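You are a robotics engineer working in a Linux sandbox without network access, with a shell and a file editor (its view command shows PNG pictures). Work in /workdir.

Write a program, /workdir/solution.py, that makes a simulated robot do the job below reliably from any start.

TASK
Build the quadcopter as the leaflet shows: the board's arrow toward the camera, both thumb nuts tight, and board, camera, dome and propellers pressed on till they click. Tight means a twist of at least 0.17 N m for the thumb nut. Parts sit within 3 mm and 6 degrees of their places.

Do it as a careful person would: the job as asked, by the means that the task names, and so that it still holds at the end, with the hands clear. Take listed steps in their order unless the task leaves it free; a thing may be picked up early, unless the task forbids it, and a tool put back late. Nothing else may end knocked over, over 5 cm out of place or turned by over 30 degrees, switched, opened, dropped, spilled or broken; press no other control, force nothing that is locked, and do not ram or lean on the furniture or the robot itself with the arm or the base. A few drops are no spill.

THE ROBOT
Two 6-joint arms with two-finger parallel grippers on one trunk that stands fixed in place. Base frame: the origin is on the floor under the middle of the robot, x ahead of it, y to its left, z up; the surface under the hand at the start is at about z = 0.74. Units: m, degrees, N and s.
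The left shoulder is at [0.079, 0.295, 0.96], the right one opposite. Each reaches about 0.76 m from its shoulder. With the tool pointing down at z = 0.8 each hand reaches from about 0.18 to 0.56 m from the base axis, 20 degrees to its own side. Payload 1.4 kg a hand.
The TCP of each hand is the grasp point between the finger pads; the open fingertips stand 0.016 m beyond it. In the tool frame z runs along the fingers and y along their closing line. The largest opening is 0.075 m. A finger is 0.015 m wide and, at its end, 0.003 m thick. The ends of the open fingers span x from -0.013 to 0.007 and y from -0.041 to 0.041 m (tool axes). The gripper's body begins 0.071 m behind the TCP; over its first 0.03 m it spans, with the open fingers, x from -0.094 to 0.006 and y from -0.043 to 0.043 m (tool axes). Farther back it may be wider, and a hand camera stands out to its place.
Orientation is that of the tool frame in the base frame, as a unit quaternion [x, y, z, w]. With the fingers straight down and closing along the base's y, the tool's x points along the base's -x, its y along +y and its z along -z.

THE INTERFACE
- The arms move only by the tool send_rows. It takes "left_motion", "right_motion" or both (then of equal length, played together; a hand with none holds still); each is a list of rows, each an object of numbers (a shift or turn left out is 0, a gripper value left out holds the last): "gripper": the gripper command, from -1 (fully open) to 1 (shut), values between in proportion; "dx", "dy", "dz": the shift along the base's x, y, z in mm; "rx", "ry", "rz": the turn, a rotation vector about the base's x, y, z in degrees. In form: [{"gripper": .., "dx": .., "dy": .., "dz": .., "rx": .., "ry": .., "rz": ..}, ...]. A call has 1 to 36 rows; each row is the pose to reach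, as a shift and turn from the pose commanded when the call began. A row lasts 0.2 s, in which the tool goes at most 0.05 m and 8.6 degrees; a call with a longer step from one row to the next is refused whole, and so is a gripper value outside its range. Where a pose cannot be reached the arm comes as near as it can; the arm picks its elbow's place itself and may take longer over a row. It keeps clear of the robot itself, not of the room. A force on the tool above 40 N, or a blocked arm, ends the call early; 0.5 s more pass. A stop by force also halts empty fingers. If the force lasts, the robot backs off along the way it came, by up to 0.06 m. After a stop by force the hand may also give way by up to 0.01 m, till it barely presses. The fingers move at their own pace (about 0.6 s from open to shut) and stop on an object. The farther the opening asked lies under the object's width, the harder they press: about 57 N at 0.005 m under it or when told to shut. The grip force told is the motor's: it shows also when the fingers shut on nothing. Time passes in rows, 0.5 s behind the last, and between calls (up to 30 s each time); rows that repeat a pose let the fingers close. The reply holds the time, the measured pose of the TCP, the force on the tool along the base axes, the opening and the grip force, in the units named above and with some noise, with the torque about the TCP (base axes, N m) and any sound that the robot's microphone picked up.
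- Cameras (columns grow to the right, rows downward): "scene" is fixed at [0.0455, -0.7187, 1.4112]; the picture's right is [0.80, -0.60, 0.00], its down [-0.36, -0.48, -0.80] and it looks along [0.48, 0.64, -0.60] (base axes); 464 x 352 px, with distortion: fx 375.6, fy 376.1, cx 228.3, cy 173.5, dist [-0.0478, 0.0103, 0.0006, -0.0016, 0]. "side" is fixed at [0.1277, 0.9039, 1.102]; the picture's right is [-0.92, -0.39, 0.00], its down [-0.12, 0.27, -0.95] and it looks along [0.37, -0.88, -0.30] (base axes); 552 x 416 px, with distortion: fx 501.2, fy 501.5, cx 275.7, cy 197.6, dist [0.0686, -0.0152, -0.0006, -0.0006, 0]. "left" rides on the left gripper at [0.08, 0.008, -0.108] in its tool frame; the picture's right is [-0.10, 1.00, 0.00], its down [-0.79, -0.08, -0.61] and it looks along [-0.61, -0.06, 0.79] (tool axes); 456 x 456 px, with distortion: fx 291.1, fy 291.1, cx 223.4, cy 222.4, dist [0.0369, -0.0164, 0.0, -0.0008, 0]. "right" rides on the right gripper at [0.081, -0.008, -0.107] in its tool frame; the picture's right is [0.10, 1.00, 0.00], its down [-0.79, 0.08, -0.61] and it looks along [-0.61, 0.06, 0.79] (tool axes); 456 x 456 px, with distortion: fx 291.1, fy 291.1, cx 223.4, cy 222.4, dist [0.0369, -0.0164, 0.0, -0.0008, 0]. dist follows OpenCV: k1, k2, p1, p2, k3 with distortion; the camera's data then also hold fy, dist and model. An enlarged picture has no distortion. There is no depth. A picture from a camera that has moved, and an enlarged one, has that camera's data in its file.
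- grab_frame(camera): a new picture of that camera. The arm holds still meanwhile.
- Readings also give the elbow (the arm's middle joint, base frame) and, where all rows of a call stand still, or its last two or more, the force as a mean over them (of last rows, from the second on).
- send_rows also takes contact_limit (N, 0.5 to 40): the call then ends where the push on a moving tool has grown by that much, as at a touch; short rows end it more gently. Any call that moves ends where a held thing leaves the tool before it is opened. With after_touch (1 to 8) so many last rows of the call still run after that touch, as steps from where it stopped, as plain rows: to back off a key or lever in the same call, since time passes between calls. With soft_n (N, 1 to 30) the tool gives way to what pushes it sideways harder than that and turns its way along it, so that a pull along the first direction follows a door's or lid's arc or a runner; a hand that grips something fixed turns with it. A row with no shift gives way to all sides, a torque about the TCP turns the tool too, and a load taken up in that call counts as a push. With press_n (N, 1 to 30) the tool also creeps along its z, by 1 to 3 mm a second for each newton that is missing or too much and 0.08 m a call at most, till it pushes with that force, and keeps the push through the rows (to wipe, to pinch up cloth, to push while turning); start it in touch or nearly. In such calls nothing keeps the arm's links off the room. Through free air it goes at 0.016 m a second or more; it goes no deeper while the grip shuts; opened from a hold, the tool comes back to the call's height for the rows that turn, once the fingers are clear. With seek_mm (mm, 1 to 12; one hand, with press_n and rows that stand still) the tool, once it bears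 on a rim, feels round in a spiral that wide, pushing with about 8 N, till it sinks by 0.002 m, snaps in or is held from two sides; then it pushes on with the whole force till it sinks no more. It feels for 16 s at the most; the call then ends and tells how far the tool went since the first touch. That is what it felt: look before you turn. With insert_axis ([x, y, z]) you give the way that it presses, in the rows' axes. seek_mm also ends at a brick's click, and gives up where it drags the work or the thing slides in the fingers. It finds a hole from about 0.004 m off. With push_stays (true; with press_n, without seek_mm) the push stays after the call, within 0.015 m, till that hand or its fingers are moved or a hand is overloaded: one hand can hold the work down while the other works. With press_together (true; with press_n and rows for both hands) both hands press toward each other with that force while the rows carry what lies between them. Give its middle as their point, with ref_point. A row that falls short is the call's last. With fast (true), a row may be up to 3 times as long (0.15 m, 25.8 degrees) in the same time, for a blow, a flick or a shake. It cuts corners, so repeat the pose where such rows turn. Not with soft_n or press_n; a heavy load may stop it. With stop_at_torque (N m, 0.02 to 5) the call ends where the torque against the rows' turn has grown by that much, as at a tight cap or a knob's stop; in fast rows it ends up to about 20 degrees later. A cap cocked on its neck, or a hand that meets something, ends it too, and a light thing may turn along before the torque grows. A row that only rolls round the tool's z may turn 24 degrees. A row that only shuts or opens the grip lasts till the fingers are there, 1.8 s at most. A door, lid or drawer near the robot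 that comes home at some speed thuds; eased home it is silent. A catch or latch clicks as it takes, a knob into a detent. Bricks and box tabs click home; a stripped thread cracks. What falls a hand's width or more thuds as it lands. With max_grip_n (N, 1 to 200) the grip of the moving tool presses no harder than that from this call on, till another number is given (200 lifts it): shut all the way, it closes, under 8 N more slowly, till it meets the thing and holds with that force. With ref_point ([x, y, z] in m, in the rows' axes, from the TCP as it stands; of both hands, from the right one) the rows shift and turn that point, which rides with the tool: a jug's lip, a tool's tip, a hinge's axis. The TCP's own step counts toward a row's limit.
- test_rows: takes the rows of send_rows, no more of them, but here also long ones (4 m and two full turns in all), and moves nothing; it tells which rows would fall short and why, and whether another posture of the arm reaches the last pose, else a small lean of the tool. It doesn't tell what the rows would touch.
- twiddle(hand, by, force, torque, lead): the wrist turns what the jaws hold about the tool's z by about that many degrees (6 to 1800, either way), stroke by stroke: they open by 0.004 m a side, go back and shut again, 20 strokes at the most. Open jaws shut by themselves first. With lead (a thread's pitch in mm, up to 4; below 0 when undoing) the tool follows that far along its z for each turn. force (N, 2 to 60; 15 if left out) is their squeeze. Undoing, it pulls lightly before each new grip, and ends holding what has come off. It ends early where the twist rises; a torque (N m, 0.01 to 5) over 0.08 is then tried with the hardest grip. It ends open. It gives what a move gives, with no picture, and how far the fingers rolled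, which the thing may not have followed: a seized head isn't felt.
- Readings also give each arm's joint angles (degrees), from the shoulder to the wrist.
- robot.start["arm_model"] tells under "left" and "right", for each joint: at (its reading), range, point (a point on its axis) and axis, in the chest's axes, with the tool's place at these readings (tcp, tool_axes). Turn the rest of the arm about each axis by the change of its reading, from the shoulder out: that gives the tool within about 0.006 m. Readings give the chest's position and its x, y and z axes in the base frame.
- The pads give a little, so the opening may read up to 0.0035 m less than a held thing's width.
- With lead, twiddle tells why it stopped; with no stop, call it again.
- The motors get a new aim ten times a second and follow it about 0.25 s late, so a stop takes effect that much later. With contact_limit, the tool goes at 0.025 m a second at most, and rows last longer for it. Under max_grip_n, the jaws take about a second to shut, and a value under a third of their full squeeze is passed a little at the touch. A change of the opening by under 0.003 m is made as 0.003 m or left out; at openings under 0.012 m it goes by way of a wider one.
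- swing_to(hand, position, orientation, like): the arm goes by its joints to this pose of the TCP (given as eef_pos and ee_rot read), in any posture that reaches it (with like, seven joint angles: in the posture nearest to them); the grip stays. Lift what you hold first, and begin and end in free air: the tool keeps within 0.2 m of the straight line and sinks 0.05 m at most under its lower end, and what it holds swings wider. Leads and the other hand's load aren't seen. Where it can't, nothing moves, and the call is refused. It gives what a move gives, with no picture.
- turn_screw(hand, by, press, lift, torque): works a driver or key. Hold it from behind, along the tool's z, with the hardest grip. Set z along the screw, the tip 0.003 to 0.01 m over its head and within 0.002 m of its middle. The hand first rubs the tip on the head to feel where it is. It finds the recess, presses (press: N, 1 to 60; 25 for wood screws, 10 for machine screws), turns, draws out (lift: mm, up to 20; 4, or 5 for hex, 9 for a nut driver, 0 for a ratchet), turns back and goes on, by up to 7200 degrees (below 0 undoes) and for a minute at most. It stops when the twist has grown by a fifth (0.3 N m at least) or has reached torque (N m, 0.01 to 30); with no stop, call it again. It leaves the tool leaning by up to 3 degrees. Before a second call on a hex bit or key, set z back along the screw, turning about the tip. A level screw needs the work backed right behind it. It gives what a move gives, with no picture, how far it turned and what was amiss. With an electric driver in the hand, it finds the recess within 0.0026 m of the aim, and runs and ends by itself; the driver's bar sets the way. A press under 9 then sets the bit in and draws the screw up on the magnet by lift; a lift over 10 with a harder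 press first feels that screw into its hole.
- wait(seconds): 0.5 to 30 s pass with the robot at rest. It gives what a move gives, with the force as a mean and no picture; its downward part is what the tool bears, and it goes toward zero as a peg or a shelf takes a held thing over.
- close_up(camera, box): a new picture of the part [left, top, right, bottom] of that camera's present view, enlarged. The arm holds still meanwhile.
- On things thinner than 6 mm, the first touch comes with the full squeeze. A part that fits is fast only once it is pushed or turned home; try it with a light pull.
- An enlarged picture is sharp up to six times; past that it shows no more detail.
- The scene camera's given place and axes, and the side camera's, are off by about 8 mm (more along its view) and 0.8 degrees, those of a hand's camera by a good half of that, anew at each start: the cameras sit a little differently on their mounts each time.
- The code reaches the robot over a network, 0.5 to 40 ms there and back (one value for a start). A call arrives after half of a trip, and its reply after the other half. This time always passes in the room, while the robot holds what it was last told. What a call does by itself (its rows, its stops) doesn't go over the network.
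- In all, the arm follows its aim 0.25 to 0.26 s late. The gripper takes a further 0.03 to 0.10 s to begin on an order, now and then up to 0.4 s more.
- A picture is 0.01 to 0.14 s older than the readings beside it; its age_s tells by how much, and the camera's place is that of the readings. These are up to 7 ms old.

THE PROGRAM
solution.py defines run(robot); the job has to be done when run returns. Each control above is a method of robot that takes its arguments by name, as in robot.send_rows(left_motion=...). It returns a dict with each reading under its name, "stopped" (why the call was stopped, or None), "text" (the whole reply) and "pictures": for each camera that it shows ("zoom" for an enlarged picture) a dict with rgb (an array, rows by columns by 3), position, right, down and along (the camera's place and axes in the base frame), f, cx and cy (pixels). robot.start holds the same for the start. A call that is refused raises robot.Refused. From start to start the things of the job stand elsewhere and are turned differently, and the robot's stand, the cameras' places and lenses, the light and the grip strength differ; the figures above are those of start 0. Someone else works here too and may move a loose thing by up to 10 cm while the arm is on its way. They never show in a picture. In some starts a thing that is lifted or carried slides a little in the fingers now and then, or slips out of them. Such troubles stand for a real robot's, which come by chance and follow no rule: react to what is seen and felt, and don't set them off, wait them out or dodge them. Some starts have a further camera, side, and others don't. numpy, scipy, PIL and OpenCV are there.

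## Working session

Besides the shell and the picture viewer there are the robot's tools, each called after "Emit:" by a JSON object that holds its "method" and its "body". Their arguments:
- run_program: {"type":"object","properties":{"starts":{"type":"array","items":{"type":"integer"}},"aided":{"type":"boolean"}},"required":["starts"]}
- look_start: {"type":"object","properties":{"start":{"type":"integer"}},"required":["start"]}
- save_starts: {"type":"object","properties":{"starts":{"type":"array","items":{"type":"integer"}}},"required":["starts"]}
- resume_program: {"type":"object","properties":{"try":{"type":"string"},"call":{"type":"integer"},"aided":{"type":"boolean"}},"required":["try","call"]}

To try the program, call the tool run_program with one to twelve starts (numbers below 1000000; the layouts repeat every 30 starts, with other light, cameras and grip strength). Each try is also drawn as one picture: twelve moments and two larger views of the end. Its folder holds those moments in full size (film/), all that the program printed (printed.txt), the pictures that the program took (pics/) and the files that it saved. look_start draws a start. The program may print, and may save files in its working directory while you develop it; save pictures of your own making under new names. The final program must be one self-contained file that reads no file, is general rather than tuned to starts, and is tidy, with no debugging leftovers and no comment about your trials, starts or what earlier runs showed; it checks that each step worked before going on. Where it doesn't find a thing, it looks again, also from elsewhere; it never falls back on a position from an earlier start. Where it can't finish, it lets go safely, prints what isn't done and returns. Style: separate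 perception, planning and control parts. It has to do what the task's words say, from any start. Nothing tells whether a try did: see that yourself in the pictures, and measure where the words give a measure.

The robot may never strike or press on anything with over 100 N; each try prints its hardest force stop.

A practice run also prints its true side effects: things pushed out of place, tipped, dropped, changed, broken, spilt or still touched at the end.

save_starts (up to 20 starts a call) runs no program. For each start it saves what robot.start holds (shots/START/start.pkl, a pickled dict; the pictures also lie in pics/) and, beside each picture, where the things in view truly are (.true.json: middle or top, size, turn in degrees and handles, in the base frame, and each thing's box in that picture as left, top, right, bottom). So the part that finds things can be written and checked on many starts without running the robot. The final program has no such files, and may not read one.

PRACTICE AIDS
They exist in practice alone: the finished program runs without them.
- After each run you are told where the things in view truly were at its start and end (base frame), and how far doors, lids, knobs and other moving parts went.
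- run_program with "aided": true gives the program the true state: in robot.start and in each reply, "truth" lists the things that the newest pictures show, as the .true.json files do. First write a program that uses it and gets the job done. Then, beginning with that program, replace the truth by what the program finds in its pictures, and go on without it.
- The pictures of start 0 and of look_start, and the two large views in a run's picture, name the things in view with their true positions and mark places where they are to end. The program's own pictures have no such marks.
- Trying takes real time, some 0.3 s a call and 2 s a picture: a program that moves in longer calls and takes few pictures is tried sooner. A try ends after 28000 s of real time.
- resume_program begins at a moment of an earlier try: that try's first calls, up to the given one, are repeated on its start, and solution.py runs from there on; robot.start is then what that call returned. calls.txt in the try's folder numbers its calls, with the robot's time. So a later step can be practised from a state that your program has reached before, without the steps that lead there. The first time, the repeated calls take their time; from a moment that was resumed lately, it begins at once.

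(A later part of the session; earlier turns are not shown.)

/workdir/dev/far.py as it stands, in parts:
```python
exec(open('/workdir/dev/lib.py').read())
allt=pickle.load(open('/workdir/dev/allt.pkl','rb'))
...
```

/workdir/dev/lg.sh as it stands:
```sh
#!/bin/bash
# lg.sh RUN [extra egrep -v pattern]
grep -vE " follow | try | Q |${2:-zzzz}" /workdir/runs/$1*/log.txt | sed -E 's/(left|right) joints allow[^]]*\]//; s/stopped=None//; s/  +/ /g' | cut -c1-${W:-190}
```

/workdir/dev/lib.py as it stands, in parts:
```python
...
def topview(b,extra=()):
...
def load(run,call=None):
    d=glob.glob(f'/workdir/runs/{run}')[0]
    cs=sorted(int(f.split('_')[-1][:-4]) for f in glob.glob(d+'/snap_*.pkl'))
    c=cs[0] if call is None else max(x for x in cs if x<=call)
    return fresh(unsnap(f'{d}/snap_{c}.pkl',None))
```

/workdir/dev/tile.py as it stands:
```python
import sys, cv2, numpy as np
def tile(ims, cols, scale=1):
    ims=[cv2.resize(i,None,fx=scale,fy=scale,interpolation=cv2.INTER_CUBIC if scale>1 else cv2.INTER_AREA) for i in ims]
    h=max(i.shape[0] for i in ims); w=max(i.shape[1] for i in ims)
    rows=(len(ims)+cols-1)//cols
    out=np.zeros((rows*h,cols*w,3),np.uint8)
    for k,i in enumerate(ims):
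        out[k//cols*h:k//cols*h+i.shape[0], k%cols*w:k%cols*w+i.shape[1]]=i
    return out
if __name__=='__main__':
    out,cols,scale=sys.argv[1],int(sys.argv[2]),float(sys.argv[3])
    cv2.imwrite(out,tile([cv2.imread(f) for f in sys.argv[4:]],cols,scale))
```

```bash
cd /workdir && W=200 dev/lg.sh 041_start111 "zzzz" | awk '$1>=108 && $1<=140' | head -70; python3 dev/tile.py v/a.png 4 1 runs/041_start111/o01{1,2,3}*_look.jpg 2>&1 | tail -1; ls runs/041_start111/o01{1,2,3}*
```

```text
108 100s rows left 8 {} F [5.1, -3.4, 0.1] M [0.02, 0.07, 0.06] w 0.02
110 100s held red camera 0.74 114.40 [ 0.1 2.09 0.26 -0.12 -0.2 -0.15] free 0.73 [ 0.1 2.06 0.41 0.04 -0.27 -0.14]
111 100s held red camera 0.75 114.40 [ 0.11 2.08 0.26 -0.13 -0.14 -0.25] free 0.73 [ 0.09 2.04 0.44 0.01 -0.23 -0.13]
112 102s rows left 3 {} F [0.5, 1.1, 0.6] M [0.02, 0.03, -0.03] w 0.02
114 102s held red camera 0.72 113.00 [ 0.1 1.98 0.39 -0.16 -0.19 0.05] free 0.71 [ 0.08 1.75 0.86 -0.03 -0.25 0.06]
115 104s rows left 2 {} F [0.2, 0.4, 0.2] M [0.03, 0.04, 0.0] w 0.02
116 104s held red camera 0.72 118.80 [ 0.08 1.83 0.37 -0.49 -0.1 -0.09] free 0.72 [ 0.05 1.62 0.84 -0.32 -0.11 0.03]
116 104s HOVER red camera [-1.18 -0.05 7.75 -0.26 -0.09 -0.08] [0. 0.]
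117 105s rows left 3 {} F [-0.5, 0.8, 1.9] M [-0.05, -0.01, -0.06] w 0.02
117 105s TAP -1.00 [ 0.23 0.39 1.26 -0.04 0.11 0.35]
118 105s held red camera 0.72 125.60 [ 0.04 1.94 0.31 -0.38 0.02 -0.08] free 0.72 [ 0.04 1.85 0.59 -0.23 -0.03 -0.24]
118 105s SEEN red camera [0.15 0.3 0.98 0.05 0.14 0.34]
119 107s rows right 13 {} right hand out of reach, approached as far as the arm can=row 6 (row 6: joint 4 at its end (1 is at the shoulder); short by 0.024 m and 3.0 degrees) F [-2.4, 0.2, -0.1] M [-0
121 111s rows right 12 {} F [12.4, 2.7, -3.8] M [-0.04, 0.04, -0.01] w 0.00
122 111s moved? 0.12 [-12.99 -9.2 0.44 0. -0.2 14.94]
122 111s moved? 0.12 [-17.55 -6.36 0.28 -0.28 0.01 -1.35]
122 111s LOST grey hub
122 111s moved? 0.14 [15.97 16.89 1.22 -0.02 0.06 0.74]
122 111s moved? 0.22 [-42.4 16.37 -1.74 -0.04 0.1 27.37]
122 111s moved? 0.21 [-3.05 2.69 0.57 0.08 -0.13 -1.38]
122 111s LOST white arm
122 111s moved? 0.22 [-4.07 3.19 -0.43 0.03 0.02 -2.05]
122 111s LOST blue prop
122 111s moved? 0.30 [ 23.7 -12.14 -4.14 -0.23 0.08 11.22]
123 113s rows right 2 {} F [-12.0, -3.9, 1.8] M [0.0, -0.1, 0.06] w 0.00
124 116s rows right 12 {'press_n': 4, 'insert_axis': [0, 0, -1], 'push_stays': True} F [9.1, 1.5, 3.0] M [-0.12, -0.03, 0.02] w 0.00
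124 116s HOLD [-5.21 0.38 1.79 -1.01 -0.59 0.48]
125 119s rows left 12 {'press_n': 15, 'insert_axis': [0, 0, -1], 'push_stays': True} F [-2.0, 3.7, 15.1] M [0.02, -0.13, 0.07] w 0.02
125 119s PRESS 15 False [-1.46, 2.43, 12.86] [ 1.02 0.35 -0.12 0.06 0. 0.35]
126 122s rows left 12 {'press_n': 23, 'insert_axis': [0, 0, -1], 'push_stays': True} heard=snap F [-4.3, 5.0, 23.8] M [-0.02, -0.47, 0.11] w 0.02
126 122s PRESS 23 True [-3.25, 5.38, 21.77] [ 0.94 -0.01 -1.37 -0.62 0.12 0.35]
127 125s rows left 12 {'press_n': 1, 'insert_axis': [0, 0, -1], 'push_stays': True} F [2.5, -0.4, 7.2] M [0.03, -0.1, 0.05] w 0.02
128 128s rows right 12 {'press_n': 1, 'insert_axis': [0, 0, -1], 'push_stays': True} F [5.0, -0.9, 3.3] M [0.03, -0.05, 0.05] w 0.00
129 130s rows right 4 {} F [-10.6, -1.3, 1.2] M [-0.03, -0.02, -0.02] w 0.00
130 131s rows left 1 {} F [-1.7, 2.7, 1.0] M [0.02, 0.04, -0.07] w 0.03
131 132s rows left 2 {} F [0.3, 1.0, -2.6] M [-0.07, 0.03, -0.04] w 0.03
133 132s misfit red camera 0.64 176.80 [ 0.21 0.13 0.19 -0.4 -0.23 0.32]
133 132s SNAP 133
135 137s rows right 14 {} stopped=stopped in row 14 (right hand): the arm was blocked; the commanded pose is now the measured one stops so far=1 stopped in row 14 (right hand)=the arm was blocked; the
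135 137s SETBACK the right hand was stopped on its way
136 138s rows left 2 {} stops so far=1 F [0.1, 0.2, -1.1] M [-0.04, -0.05, -0.02] w 0.03
137 139s rows left 1 {} stops so far=1 F [3.0, -1.8, -0.6] M [-0.03, -0.01, -0.01] w 0.03
139 142s rows left 6 {} stops so far=1 F [-4.6, 2.3, -2.0] M [-0.08, -0.03, 0.05] w 0.07
runs/041_start111/o0110_held.jpg
runs/041_start111/o0111_held.jpg
runs/041_start111/o0113_look.jpg
runs/041_start111/o0114_held.jpg
runs/041_start111/o0116_held.jpg
runs/041_start111/o0118_held.jpg
runs/041_start111/o0120_look.jpg
runs/041_start111/o0122_look.jpg
runs/041_start111/o0132_look.jpg
runs/041_start111/o0133_seat.jpg
```

```bash
cd /workdir && grep -E "^(119|121|123|129|135|13[6-9]|14[0-9]) " runs/041_start111/log.txt | grep -E " rows | Q " | cut -c1-700 | head -24; python3 dev/tile.py v/a.png 3 1 runs/041_start111/o012{0,2}_look.jpg runs/041_start111/o0132_look.jpg; cat src/e_kin.py
```

```text
119 107s rows right 13 {} stopped=None  right hand out of reach, approached as far as the arm can=row 6 (row 6: joint 4 at its end (1 is at the shoulder); short by 0.024 m and 3.0 degrees) right joints allow a turn about the tool's z of=[140.0, -100.0] F [-2.4, 0.2, -0.1] M [-0.04, 0.03, 0.02] w 0.00
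119 107s Q right True False False 16.074 79.335 13.506 101.523 -44.135 -11.911 -11.817 32.619 69.649 87.966 -19.330 -14.848 1.000 1.000 -1.000 1.000 -1.000 1.000 -0.063 0.126 -0.184 0.048 -0.075 -0.041 0.188 0.289 0.116 0.230 0.221 0.242
121 111s rows right 12 {} stopped=None  right joints allow a turn about the tool's z of=[120.0, -70.0] F [12.4, 2.7, -3.8] M [-0.04, 0.04, -0.01] w 0.00
121 111s Q right True False False 21.642 76.862 35.599 77.195 -44.903 -4.710 21.864 79.902 32.055 79.656 -45.036 -4.143 1.000 1.000 -1.000 1.000 -1.000 1.000 -0.063 0.126 -0.184 0.048 -0.075 -0.041 0.188 0.289 0.116 0.230 0.221 0.242
123 113s rows right 2 {} stopped=None  right joints allow a turn about the tool's z of=[40.0, -90.0] F [-12.0, -3.9, 1.8] M [0.0, -0.1, 0.06] w 0.00
123 113s Q right True False False 22.730 78.166 38.252 72.154 -44.919 -3.166 22.873 78.712 36.865 71.979 -45.109 -2.669 1.000 -1.000 1.000 -1.000 0.489 1.000 -0.063 0.126 -0.184 0.048 -0.075 -0.041 0.188 0.289 0.116 0.230 0.221 0.242
129 130s rows right 4 {} stopped=None  right joints allow a turn about the tool's z of=[130.0, -110.0] F [-10.6, -1.3, 1.2] M [-0.03, -0.02, -0.02] w 0.00
129 130s Q right False False False 15.592 81.989 13.472 99.150 -46.318 -11.512 16.428 74.441 30.648 87.223 -44.544 -11.300 -1.000 -1.000 -0.994 1.000 1.000 -1.000 -0.063 0.126 -0.184 0.048 -0.075 -0.041 0.188 0.289 0.116 0.230 0.221 0.242
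135 137s rows right 14 {} stopped=stopped in row 14 (right hand): the arm was blocked; the commanded pose is now the measured one  right joints allow a turn about the tool's z of=[140.0, -100.0] stops so far=1 stopped in row 14 (right hand)=the arm was blocked; the commanded pose is now the measured one F [-2.5, 1.8, -2.8] M [-0.05, -0.05, 0.0] w 0.07
136 138s rows left 2 {} stopped=None  left joints allow a turn about the tool's z of=[170.0, -70.0] stops so far=1 F [0.1, 0.2, -1.1] M [-0.04, -0.05, -0.02] w 0.03
136 138s Q left False False False -43.540 34.615 90.989 55.917 1.565 -44.808 -43.532 35.057 92.938 53.410 1.679 -44.658 0.849 -1.000 -1.000 1.000 -0.020 0.849 0.015 -0.012 -0.037 -0.148 0.048 0.031 0.175 0.426 0.163 0.182 0.169 0.301
137 139s rows left 1 {} stopped=None  left joints allow a turn about the tool's z of=[170.0, -70.0] stops so far=1 F [3.0, -1.8, -0.6] M [-0.03, -0.01, -0.01] w 0.03
137 139s Q left False False False -43.502 34.096 91.835 55.480 1.678 -44.627 -43.550 34.837 93.152 53.254 1.681 -44.563 0.206 -1.000 -1.000 1.000 -0.011 0.206 0.015 -0.012 -0.037 -0.148 0.048 0.031 0.175 0.426 0.163 0.182 0.169 0.301
139 142s rows left 6 {} stopped=None  left joints allow a turn about the tool's z of=[120.0, -120.0] stops so far=1 F [-4.6, 2.3, -2.0] M [-0.08, -0.03, 0.05] w 0.07
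139 142s Q left True True False -33.740 34.803 66.630 70.173 0.986 -1.269 -33.816 34.876 67.024 69.878 0.892 -1.263 1.000 -0.055 -1.000 1.000 -1.000 1.000 0.015 -0.012 -0.037 -0.148 0.048 0.031 0.175 0.426 0.163 0.182 0.169 0.301
142 144s rows left 5 {} stopped=None  left joints allow a turn about the tool's z of=[120.0, -120.0] stops so far=1 F [7.2, -1.7, 1.9] M [-0.01, 0.03, -0.02] w 0.07
142 144s Q left True True False -13.237 24.535 83.967 73.630 0.523 -1.864 -13.212 24.684 83.083 74.278 0.274 -2.071 1.000 -1.000 1.000 1.000 -1.000 -1.000 0.026 -0.023 -0.096 -0.104 0.062 0.030 0.183 0.426 0.203 0.212 0.159 0.301
145 147s rows left 7 {} stopped=None  left joints allow a turn about the tool's z of=[110.0, -130.0] stops so far=1 F [5.2, 1.9, 2.2] M [-0.01, 0.07, 0.06] w 0.07
145 147s Q left True True False 25.838 3.537 103.605 75.234 -0.424 9.094 26.128 3.292 103.423 75.249 -0.630 9.435 1.000 -1.000 1.000 1.000 -1.000 1.000 0.022 -0.046 -0.036 -0.164 0.099 0.061 0.180 0.441 0.243 0.172 0.134 0.280
147 149s rows right 6 {} stopped=None  right joints allow a turn about the tool's z of=[120.0, -120.0] stops so far=1 F [7.1, -1.3, 1.5] M [-0.01, 0.07, -0.01] w 0.07
147 149s Q right True True False -4.850 21.367 89.653 65.600 -2.397 -1.828 -4.935 21.797 88.843 66.196 -2.722 -2.107 1.000 1.000 -1.000 -1.000 -1.000 1.000 -0.063 0.126 -0.184 0.048 -0.075 -0.041 0.188 0.289 0.116 0.230 0.221 0.242
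149 152s rows right 7 {} stopped=None  right joints allow a turn about the tool's z of=[140.0, -100.0] stops so far=1 F [3.3, -0.9, 0.5] M [0.03, 0.01, -0.06] w 0.07
149 152s Q right True True False -30.677 0.907 106.771 79.190 -1.906 -16.414 -30.956 0.404 107.023 78.933 -2.220 -16.459 -1.000 -1.000 1.000 1.000 1.000 -1.000 -0.050 0.066 -0.124 -0.012 -0.027 0.001 0.197 0.249 0.076 0.270 0.188 0.270
# ======================================================================================
# Perception: where the arms truly are
# ======================================================================================

HANDS = ('left', 'right')
TABLE = 0.74
DOWN = np.diag([-1.0, 1.0, -1.0])


def aimed(position, heading, tilt=0.0):
    """A tool pose with the camera behind the fingers as seen along heading, and the fingers tilted that way."""
    return pose(rz(heading) @ ry(-tilt) @ DOWN, position)


def raised(T, height):
    return pose(None, (0, 0, height)) @ T


class Linkage:
    """One arm as yaw, shoulder, elbow, wrist pitch, wrist lean and roll, all in degrees."""

    def __init__(self, model, chest):
        points, tcp = np.array(model['point']) + chest, np.array(model['tcp']) + chest
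        axes, at = np.array(model['tool_axes']), model['at']
        self.foot = np.r_[points[0, :2], points[1, 2]]
        self.inset = length(points[1, :2] - points[0, :2])
        self.upper, self.fore = length(points[3] - points[1]), length(points[4] - points[3])
        self.crook = at[1] + at[3] - math.degrees(math.acos((points[4, 2] - points[3, 2]) / self.fore))
        self.neck = length(np.cross(points[5] - points[4], model['axis'][5]))
        wrist = points[5] + np.dot(points[4] - points[5], model['axis'][5]) * np.array(model['axis'][5])
        self.wrist = axes @ (wrist - tcp) * (1, 0, 1)

    def frames(self, q):
        """The pose of the TCP, and a point and the axis of each joint."""
        R = rz(q[0])
        p = self.foot + R[:, 0] * self.inset
        joints = [(self.foot, R[:, 2])]
        for angle, link in ((q[1], self.upper), (q[1] + q[2] - self.crook, self.fore), (q[1] + q[2] + q[3], self.neck)):
            joints.append((p, R[:, 1]))
            p = p + (R @ ry(angle))[:, 2] * link
        R = R @ ry(q[1] + q[2] + q[3])
        joints.append((p, R[:, 0]))
        R = R @ rx(q[4])
        joints.append((p, R[:, 2]))
        R = R @ rz(q[5])
        return pose(R, p - R @ self.wrist), np.array(joints)

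    def solve(self, T):
        """Joint angles for a pose of the TCP, or for an array of poses; out of reach the elbow is straight."""
        R = T[..., :3, :3]
        wrist = T[..., :3, 3] + R @ self.wrist - self.foot
        yaw = np.arctan2(wrist[..., 1], wrist[..., 0])
        c, s = np.cos(yaw)[..., None], np.sin(yaw)[..., None]
        ahead, across = c * R[..., 0, :] + s * R[..., 1, :], c * R[..., 1, :] - s * R[..., 0, :]
        pitch = np.arctan2(ahead[..., 2], R[..., 2, 2]) % (2 * math.pi)
        out = np.hypot(wrist[..., 0], wrist[..., 1]) - self.inset - self.neck * np.sin(pitch)
        up = wrist[..., 2] - self.neck * np.cos(pitch)
        cosine = np.clip((out ** 2 + up ** 2 - self.upper ** 2 - self.fore ** 2) / (2 * self.upper * self.fore), -1, 1)
        bend = np.arccos(cosine)
        shoulder = np.arctan2(out, up) - np.arctan2(self.fore * np.sin(bend), self.upper + self.fore * cosine)
        elbow = bend + self.crook * DEG
        lean, roll = -np.arcsin(np.clip(across[..., 2], -1, 1)), np.arctan2(across[..., 0], across[..., 1])
        return np.degrees(np.stack([yaw, shoulder, elbow, pitch - shoulder - elbow, lean, roll], axis=-1))

    def loads(self, q):
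        """Gravity's torque on each joint (N m)."""
        T, joints = self.frames(q)
        masses = [(joints[2, 0], 1.0, 1), (joints[3, 0], 0.8, 2), (joints[4, 0], 0.4, 3),
                  (apply(T, (-0.03, 0, -0.1)), 0.9, 5)]
        torques = np.zeros(6)
        for centre, mass, last in masses:
            levers, axes = centre - joints[:last + 1, 0], joints[:last + 1, 1]
            torques[:last + 1] += 9.81 * mass * (levers[:, 0] * axes[:, 1] - levers[:, 1] * axes[:, 0])
        return torques


class Gauge:
    """Maps between an arm's readings and its true pose, given an estimate of its errors.

    The errors are: its foot's pose, the zeros of five joints, the sag of four, the tool's pose, and the passing play.
    """

    FOOT, ZEROS, SAG, TOOL, PLAY = slice(0, 6), slice(6, 11), slice(11, 15), slice(15, 21), slice(21, 27)
    USUAL = np.r_[np.zeros(11), np.array([0.03, 0.05, 0.37, 1.05]) * DEG, np.zeros(12)]
    DOUBT = np.r_[np.array([12, 12, 7]) * MM, np.array([1, 1, 1, 1, 1, 3, 3, 3, 0.05, 0.07, 0.15, 0.3]) * DEG,
                  np.full(3, 1.5 * MM), np.full(3, 0.5 * DEG), np.full(3, 0.5 * MM), np.full(3, 0.1 * DEG)]

    def __init__(self, linkage):
        self.linkage, self.error = linkage, self.USUAL.copy()

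    def _ends(self):
        foot = pose(None, self.linkage.foot)
        return foot @ twist(self.error[self.FOOT]) @ inv(foot), twist(self.error[self.TOOL] + self.error[self.PLAY])

    def _sag(self, loads):
        return np.r_[0, self.error[self.SAG] * loads[1:5], 0] / DEG

    def _zeros(self):
        return np.r_[0, self.error[self.ZEROS]] / DEG

    def truly(self, q):
        """The true pose at the read joint angles, and its twist (tool frame) for each error."""
        loads, (foot, tool) = self.linkage.loads(q), self._ends()
        T, joints = self.linkage.frames(q + self._zeros() + self._sag(loads))
        turns = np.c_[np.cross(joints[:, 1], T[:3, 3] - joints[:, 0]) @ T[:3, :3], joints[:, 1] @ T[:3, :3]].T
        slopes = np.hstack([adjoint(inv(T) @ pose(None, self.linkage.foot)), turns[:, 1:], turns[:, 1:5] * loads[1:5],
                            np.eye(6), np.eye(6)])
        return foot @ T @ tool, slopes

    def _solve(self, T):
        foot, tool = self._ends()
        return self.linkage.solve(inv(foot) @ T @ inv(tool))

    def joints(self, T):
        """The joint angles to be read when the tool truly is at T."""
        q = self._solve(T) - self._zeros()
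        return q - self._sag(self.linkage.loads(q))

    def margin(self, T):
        """Degrees left to the nearest joint limit at each pose, with a nearly straight elbow counted as one."""
        true = self._solve(T)
        q = true - self._zeros()
        return np.min([np.minimum(true[..., 2], q[..., 2]) - self.linkage.crook - 20, 168 - q[..., 2], q[..., 1] + 35,
                       86 - np.abs(q[..., 3]), 75 - np.abs(q[..., 4]), 115 - np.abs(q[..., 5])], axis=0)
```

View /workdir/v/a.png

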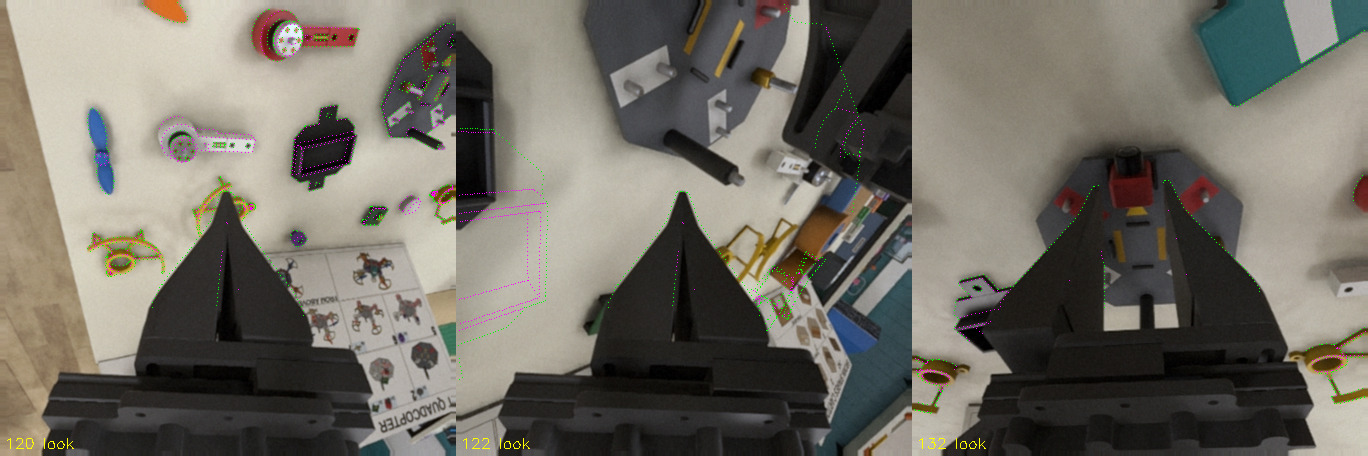

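```bash
cd /workdir && W=170 dev/lg.sh 041_start111 "zzzz" | awk '$1>=232 && $1<=262' | head -60; ls runs/041_start111/o02{3,4,5,6}*; python3 dev/tile.py v/a.png 4 0.9 $(ls runs/041_start111/o02{3,4,5}* | tail -12)
```

```text
232 250s SNAP 232
232 250s MOVE green board left 4.09 tilt 32.00 [57.7 5.17] [33. 46.] -120.00 aside
233 253s rows left 8 {} stops so far=1 F [-6.7, 4.0, 0.7] M [-0.03, 0.06, 0.06] w 0.05
236 254s rows left 3 {} stops so far=1 F [-9.4, 4.1, 0.8] M [-0.03, 0.0, 0.07] w 0.05
238 256s rows left 2 {} stops so far=1 F [-0.1, -1.0, 2.7] M [0.01, 0.11, 0.05] w 0.05
238 256s take error [-1.33 -0.61 -1.07 0.15 0.05 0.02]
239 257s rows left 1 {} stops so far=1 F [-2.1, 0.9, 1.5] M [0.03, -0.02, 0.0] w 0.03
239 257s gripped green board 34.70 36.00
240 258s rows left 3 {} stops so far=1 F [-6.6, 3.4, -2.2] M [-0.04, -0.07, 0.0] w 0.03
241 258s held green board 0.57 211.20 [-1.73 0.15 0.43 0.11 -0.36 0.23] free 0.58 [-1.6 0.13 0.5 0.16 -0.41 0.22]
242 262s rows left 14 {} stops so far=1 F [-3.5, -1.2, -1.1] M [0.02, -0.03, -0.07] w 0.03
244 262s held green board 0.59 216.00 [-1.55 0.09 0.53 0.07 -0.36 0.22] free 0.59 [-1.42 0.08 0.61 0.09 -0.38 0.19]
245 263s rows left 3 {} stops so far=1 F [-10.2, -10.3, 27.9] M [0.22, -0.34, 0.03] w 0.03
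246 263s held green board 0.27 214.00 [-2.5 0.09 0.23 -0.55 0.04 1.71] free 0.46 [-4.82 0.36 -0.18 0.33 19.62 0.06]
246 263s SETBACK the green board is not held as it should be
247 265s rows left 3 {} stops so far=1 F [1.6, -1.2, -2.8] M [0.04, -0.09, 0.02] w 0.03
247 265s MOVE green board left 0.33 tilt 32.56 [32.61 45.92] [33. 46.] -120.00 aside
248 266s rows left 2 {} stops so far=1 F [-2.9, -1.0, -0.6] M [0.03, -0.01, -0.01] w 0.03
250 266s held green board 0.36 210.80 [-4.43 0.22 0.59 0.01 -0.33 0.44] free 0.56 [-3.35 0.52 -0.05 1.52 17.61 -0.33]
251 268s rows left 3 {} stops so far=1 F [-7.0, -4.4, 17.2] M [0.21, -0.25, 0.05] w 0.03
252 268s held green board 0.50 217.80 [-0.21 -0.03 0.24 -0.28 0.16 -1.08] free 0.69 [-3.08 -0.63 2.45 -3.12 12.26 1. ]
253 270s rows left 7 {} stops so far=1 F [-4.5, -1.6, 24.0] M [0.22, -0.43, 0.08] w 0.03
254 270s rows left 1 {} stops so far=1 F [-0.2, 1.0, 20.2] M [0.32, 0.33, -0.02] w 0.04
255 272s rows left 3 {} stops so far=1 F [-2.1, 0.3, -3.0] M [0.05, -0.06, -0.09] w 0.04
256 272s moved? 0.24 [-21.3 -10.06 0.05 0.03 0.06 8.92]
256 272s LOST green board
256 272s SNAP 256
257 275s rows left 13 {} stops so far=1 F [5.6, -3.3, 1.6] M [-0.02, 0.11, -0.01] w 0.07
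259 279s rows left 13 {} stops so far=1 F [1.9, 1.0, 0.7] M [0.02, 0.01, 0.04] w 0.07
260 282s rows right 16 {} stops so far=1 F [-6.8, -3.0, -1.2] M [-0.04, 0.04, 0.08] w 0.08
262 287s rows right 16 {} stops so far=1 F [-0.4, 3.1, -1.4] M [-0.12, -0.04, -0.06] w 0.08
runs/041_start111/o0232_look.jpg
runs/041_start111/o0234_look.jpg
runs/041_start111/o0235_inspect.jpg
runs/041_start111/o0237_inspect.jpg
runs/041_start111/o0241_held.jpg
runs/041_start111/o0243_look.jpg
runs/041_start111/o0244_held.jpg
runs/041_start111/o0246_held.jpg
runs/041_start111/o0249_look.jpg
runs/041_start111/o0250_held.jpg
runs/041_start111/o0252_held.jpg
runs/041_start111/o0256_look.jpg
runs/041_start111/o0258_look.jpg
runs/041_start111/o0261_look.jpg
runs/041_start111/o0264_look.jpg
runs/041_start111/o0266_look.jpg
runs/041_start111/o0269_confirm.jpg
runs/041_start111/o0269_look.jpg
```

View /workdir/v/a.png

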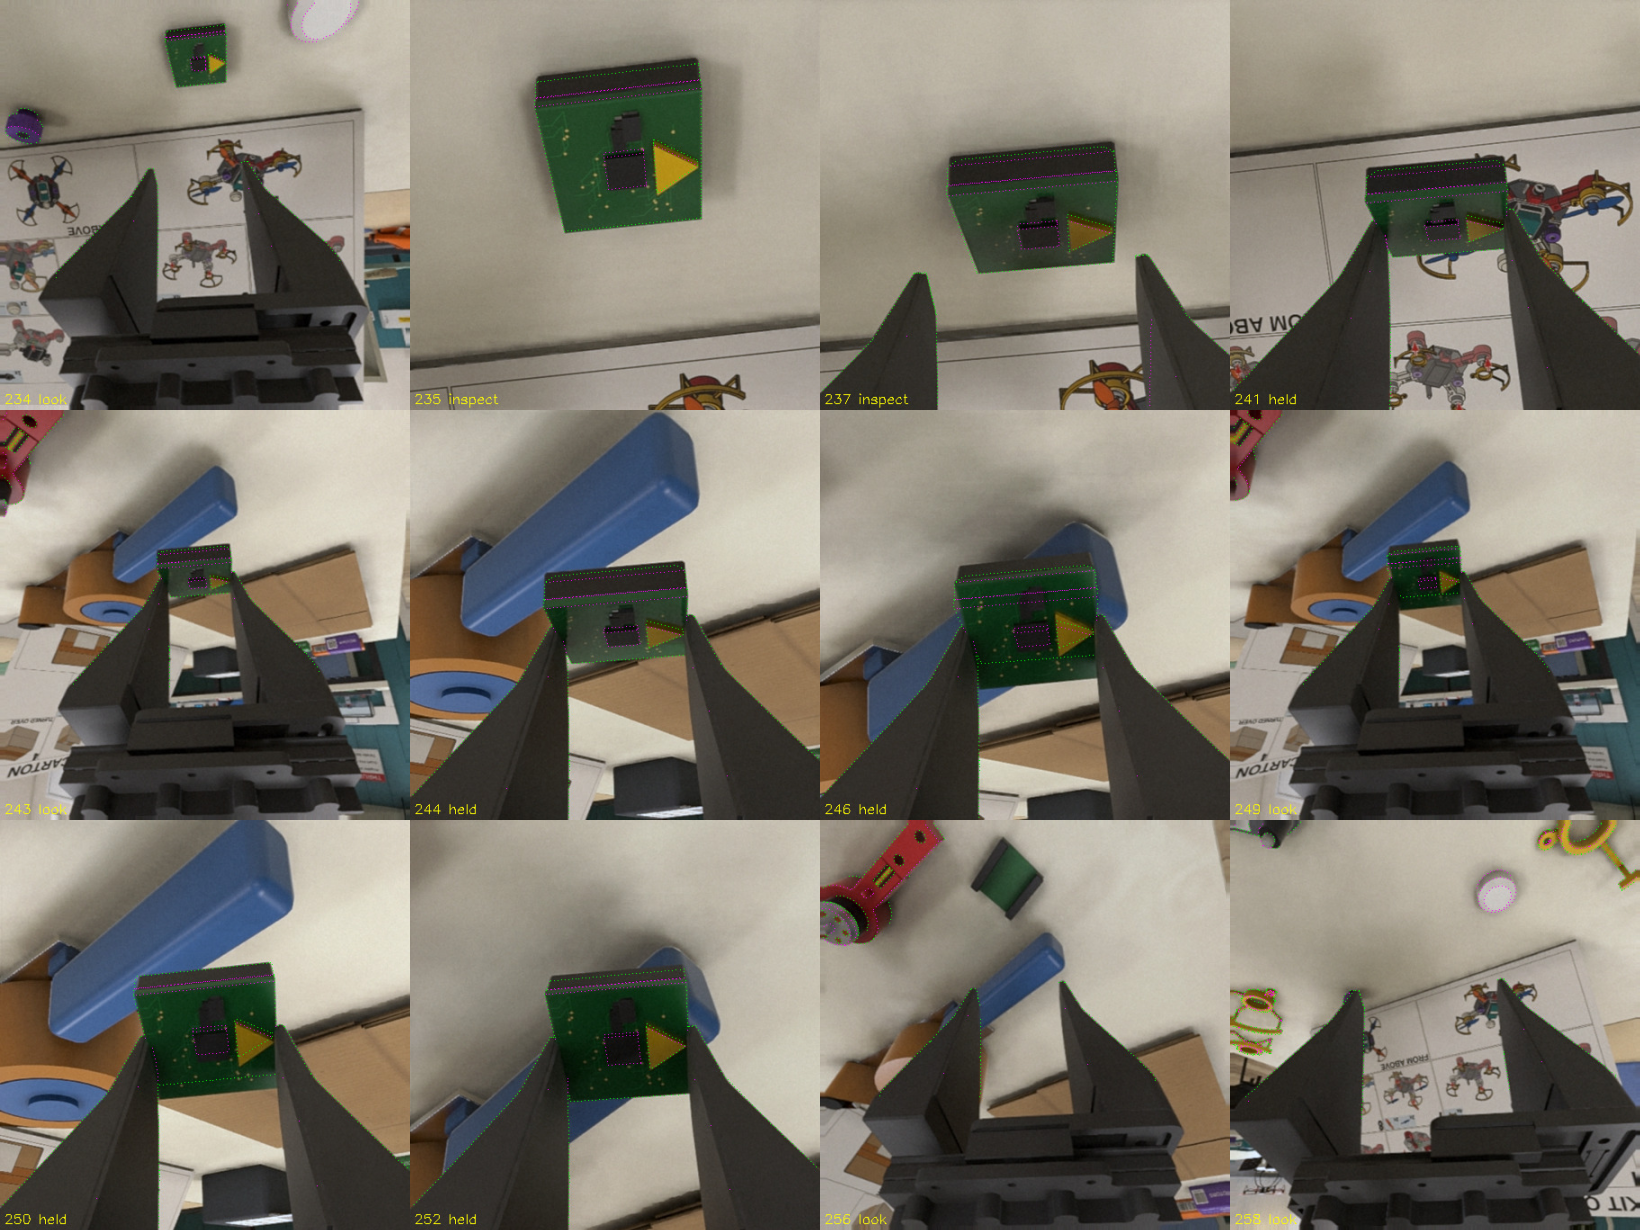

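```bash
cd /workdir && export OMP_NUM_THREADS=1 OPENBLAS_NUM_THREADS=1 && cat > /tmp/t1.py <<'E'
exec(open('/workdir/dev/lib.py').read())
ims=[]
for r,c in (('041_start111',232),('041_start99',200),('041_start106',165),('041_start107',206)):
    b=load(r,c); im=topview(b); cv2.putText(im,r,(5,20),0,.7,(0,255,255)); ims.append(cv2.resize(im,None,fx=.7,fy=.7,interpolation=cv2.INTER_AREA))
cv2.imwrite('v/a.png',np.vstack([np.hstack(ims[:2]),np.hstack(ims[2:])]))
E
python3 /tmp/t1.py; cat dev/xl.py
```

```text
def fresh(b):
    b.planner.grips={p.kind:Grips(p) for p in {p.kind:p for p in b.scene.parts}.values()}
    for p in b.scene.parts: p.model=Model(SOLIDS[p.kind](p.colour))
    if not hasattr(b,'steps'): b.steps=leaflet(b.scene.hub)
    for st in b.steps:
        for s in st: s.entry,s.rest=np.array(FITS[s.kind])*MM
    for h in b.hands:
        for k,v in dict(clicked=False,pressing=False,refused=False,width=None,zoom=None,settling=False).items():
            if not hasattr(h,k): setattr(h,k,v)
    for p in b.scene.parts:
        if not hasattr(p,'sought'): p.sought=False
    if not hasattr(b.scene,'hints'): b.scene.hints=[]
    if not hasattr(b,'running'): b.running={h:[0.08] for h in b.hands}
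    return b
def side(robot,p,w=.16,cam='side'):
    pic=robot.start['pictures'].get(cam) or robot.grab_frame(camera=cam)['pictures'][cam]
    robot.start['pictures'][cam]=pic
    q=apply(inv(camera_pose(pic)),p); u=q[:2]/q[2]*pic['f']+(pic['cx'],pic['cy']); r=w/2*pic['f']/q[2]
    z=robot.close_up(camera=cam,box=[int(u[0]-r),int(u[1]-r*.7),int(u[0]+r),int(u[1]+r*.7)])['pictures']['zoom']
    cv2.imwrite(f's{DEV.calls:04d}.jpg',z['rgb'][:,:,::-1])
```

View /workdir/v/a.png

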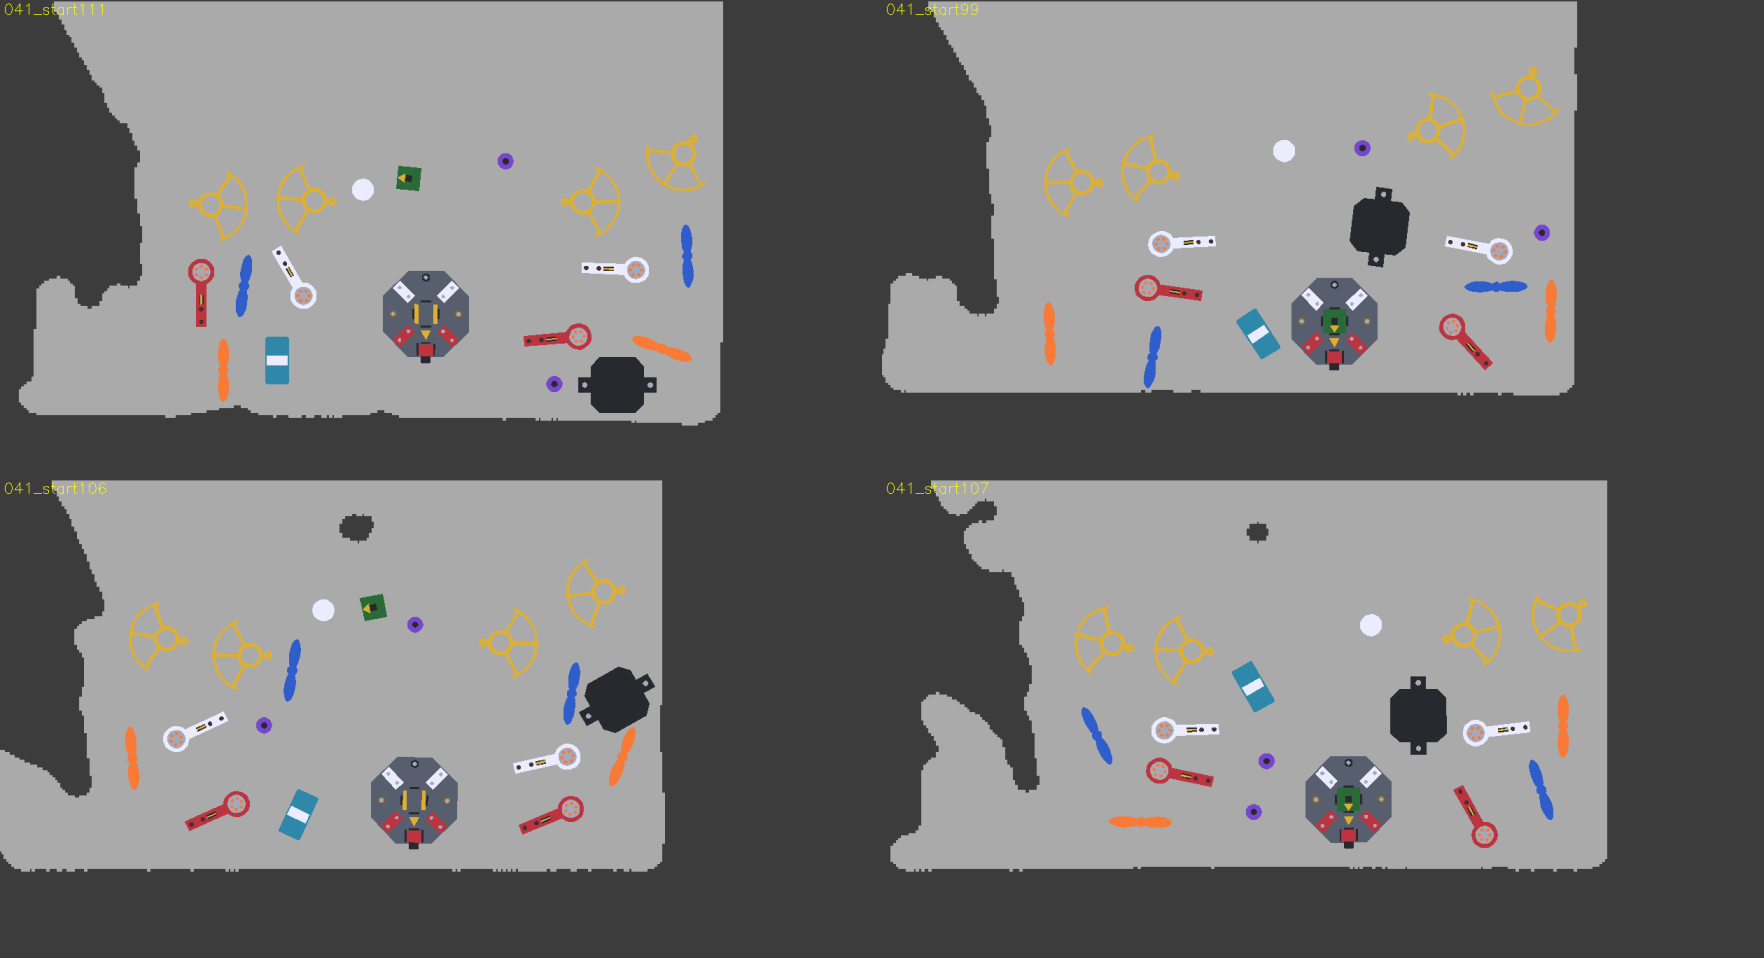

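View /workdir/runs/041_start111/film.png

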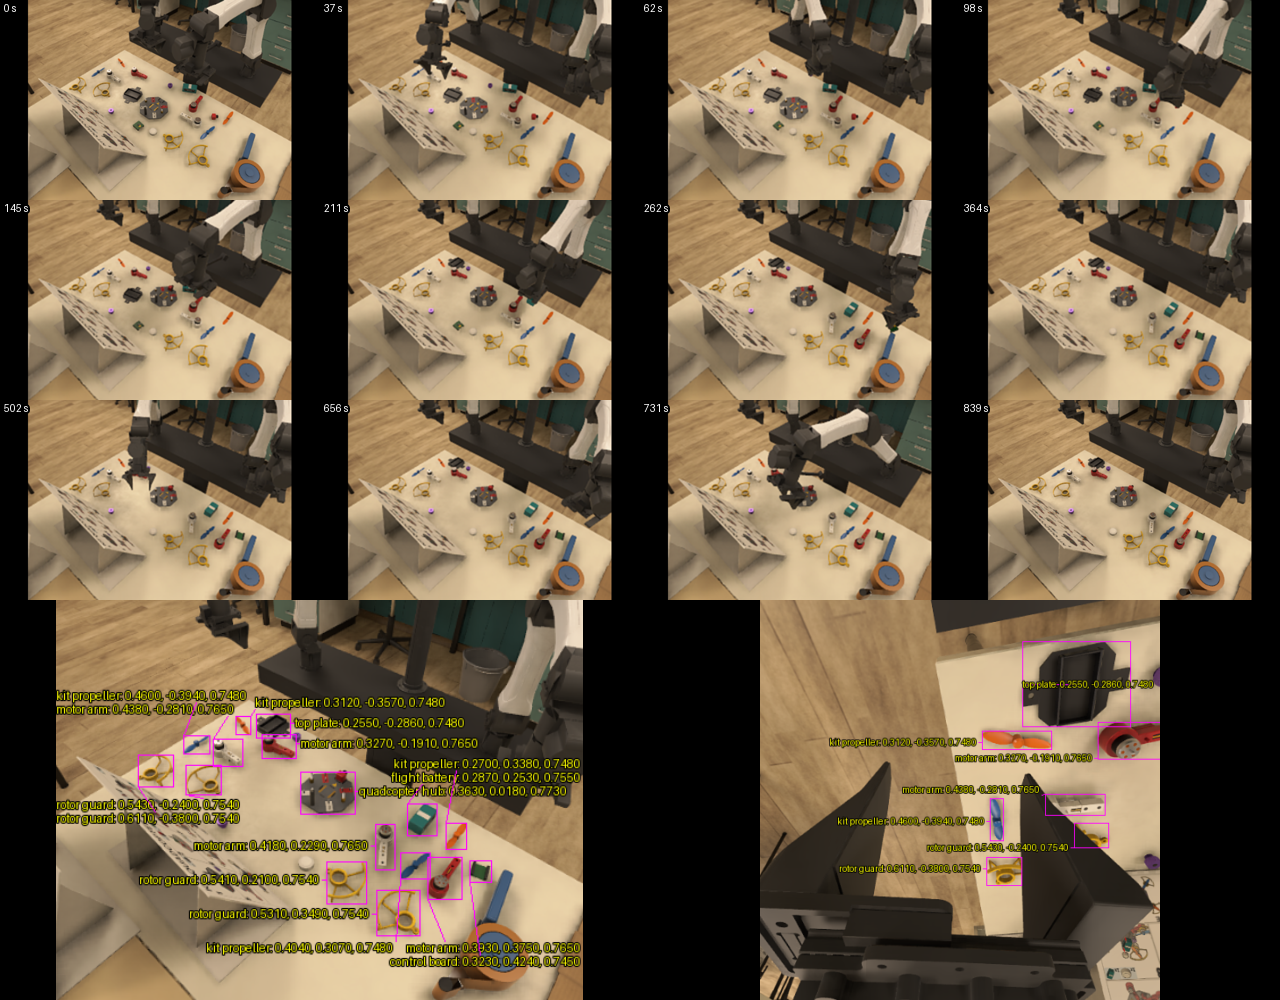

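```bash
cd /workdir && ls runs/041_start111/pics | head -8; ls runs/041_start111/pics | wc -l; cat runs/041_start111/pics/$(ls runs/041_start111/pics | grep json | sed -n 6p); python3 dev/tile.py v/a.png 5 0.75 $(ls runs/041_start111/o00[0-5]*_look.jpg | head -14); cat src/d_fit.py | sed -n 1,70p; du -sh runs; df -h /workdir | tail -1
```

```text
000_left.json
000_left.png
000_right.json
000_right.png
000_scene.json
000_scene.png
000_side.json
000_side.png
640
{"position": [0.3691, 0.1929, 1.0393], "right": [0.3517, 0.936, 0.0165], "down": [0.6469, -0.2557, 0.7185], "along": [0.6766, -0.242, -0.6954], "f": 478.0, "cx": 220.2, "cy": 151.3, "age_s": 0.13}# ======================================================================================
# Perception: fitting models to pictures
# ======================================================================================


class View:
    """A picture without distortion, as brightness and colour relative to the table top."""

    MARGIN = 25

    def __init__(self, picture, white):
        rgb = picture['rgb']
        self.f, self.centre = float(picture['f']), np.array([picture['cx'], picture['cy']], float)
        self.size = np.array(rgb.shape[1::-1])
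        if np.any(picture.get('dist', 0)):
            lens = np.array([[self.f, 0, self.centre[0]], [0, picture['fy'], self.centre[1]], [0, 0, 1]])
            ideal = np.array([[self.f, 0, self.centre[0]], [0, self.f, self.centre[1]], [0, 0, 1]])
            maps = cv2.initUndistortRectifyMap(lens, np.asarray(picture['dist'], float), None, ideal,
                                               tuple(self.size), cv2.CV_32FC1)
            rgb = cv2.remap(rgb, *maps, cv2.INTER_CUBIC, borderMode=cv2.BORDER_REPLICATE)
        self.rgb = rgb.astype(np.float32) / np.asarray(white, np.float32)
        self.features = self.rgb @ TO_FEATURE.T
        self._smooth, self._fields = {}, {}

    def pixels(self, points):
        return points[..., :2] / np.maximum(points[..., 2:], 0.005) * self.f + self.centre

    def rays(self, pixels):
        return (np.asarray(pixels, float) - self.centre) / self.f

    def holds(self, pixels, margin=0.0):
        return np.all((pixels >= margin) & (pixels <= self.size - 1 - margin), axis=-1)

    def smooth(self, sigma):
        if sigma not in self._smooth:
            self._smooth[sigma] = cv2.GaussianBlur(self.features, (0, 0), sigma)
        return self._smooth[sigma]

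    def field(self, shrink):
        """Softly normalised gradients of the shrunk picture (along x, along y, by doubled angle), with a margin."""
        if shrink not in self._fields:
            image = self.smooth(0.3 + 0.7 * shrink)[::shrink, ::shrink]
            gx, gy = (cv2.Sobel(image, cv2.CV_32F, a, 1 - a) / 8 / (image[..., :1] + 0.25) for a in (1, 0))
            xx, yy, xy = (gx * gx).sum(axis=2), (gy * gy).sum(axis=2), (gx * gy).sum(axis=2)
            scale = np.sqrt(xx + yy + 0.02 ** 2)[..., None]
            field = np.dstack([gx / scale, gy / scale, np.dstack([xx - yy, 2 * xy]) / scale ** 2])
            self._fields[shrink] = np.pad(field, ((self.MARGIN,) * 2, (self.MARGIN,) * 2, (0, 0)))
        return self._fields[shrink]


class Outline:
    """Points on the edges of a model that a view should show, with the change of colour expected across each."""

    def __init__(self, view, model, T, others=(), spacing=5.0, margin=2.0):
        seen = apply(T, model.corners)
        facing = model.normals @ inv(T)[:3, 3] > model.offsets
        a, b = facing[model.edges[:, 2]], facing[model.edges[:, 3]]
        edge = np.nonzero(((a != b) | (a & b & model.crease)) & (seen[model.edges[:, :2], 2].min(axis=1) > 0.02))[0]
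        ends = view.pixels(seen[model.edges[edge, :2]])
        spans = np.linalg.norm(ends[:, 1] - ends[:, 0], axis=1)
        total = np.r_[0, np.cumsum(spans)]
        at = np.arange(spacing / 2, total[-1], spacing)
        k = np.searchsorted(total, at) - 1
        share = ((at - total[k]) / spans[k])[:, None]
        along = (ends[k, 1] - ends[k, 0]) / spans[k, None]
        normals, edge = np.c_[-along[:, 1], along[:, 0]], edge[k]
        points = model.corners[model.edges[edge, 0]] * (1 - share) + model.corners[model.edges[edge, 1]] * share
        seen = apply(T, points)
        pixels = view.pixels(seen)
        keep = np.nonzero(view.holds(pixels, margin))[0]
12G	runs
/dev/vda        252G   14G   68G  17% /
```

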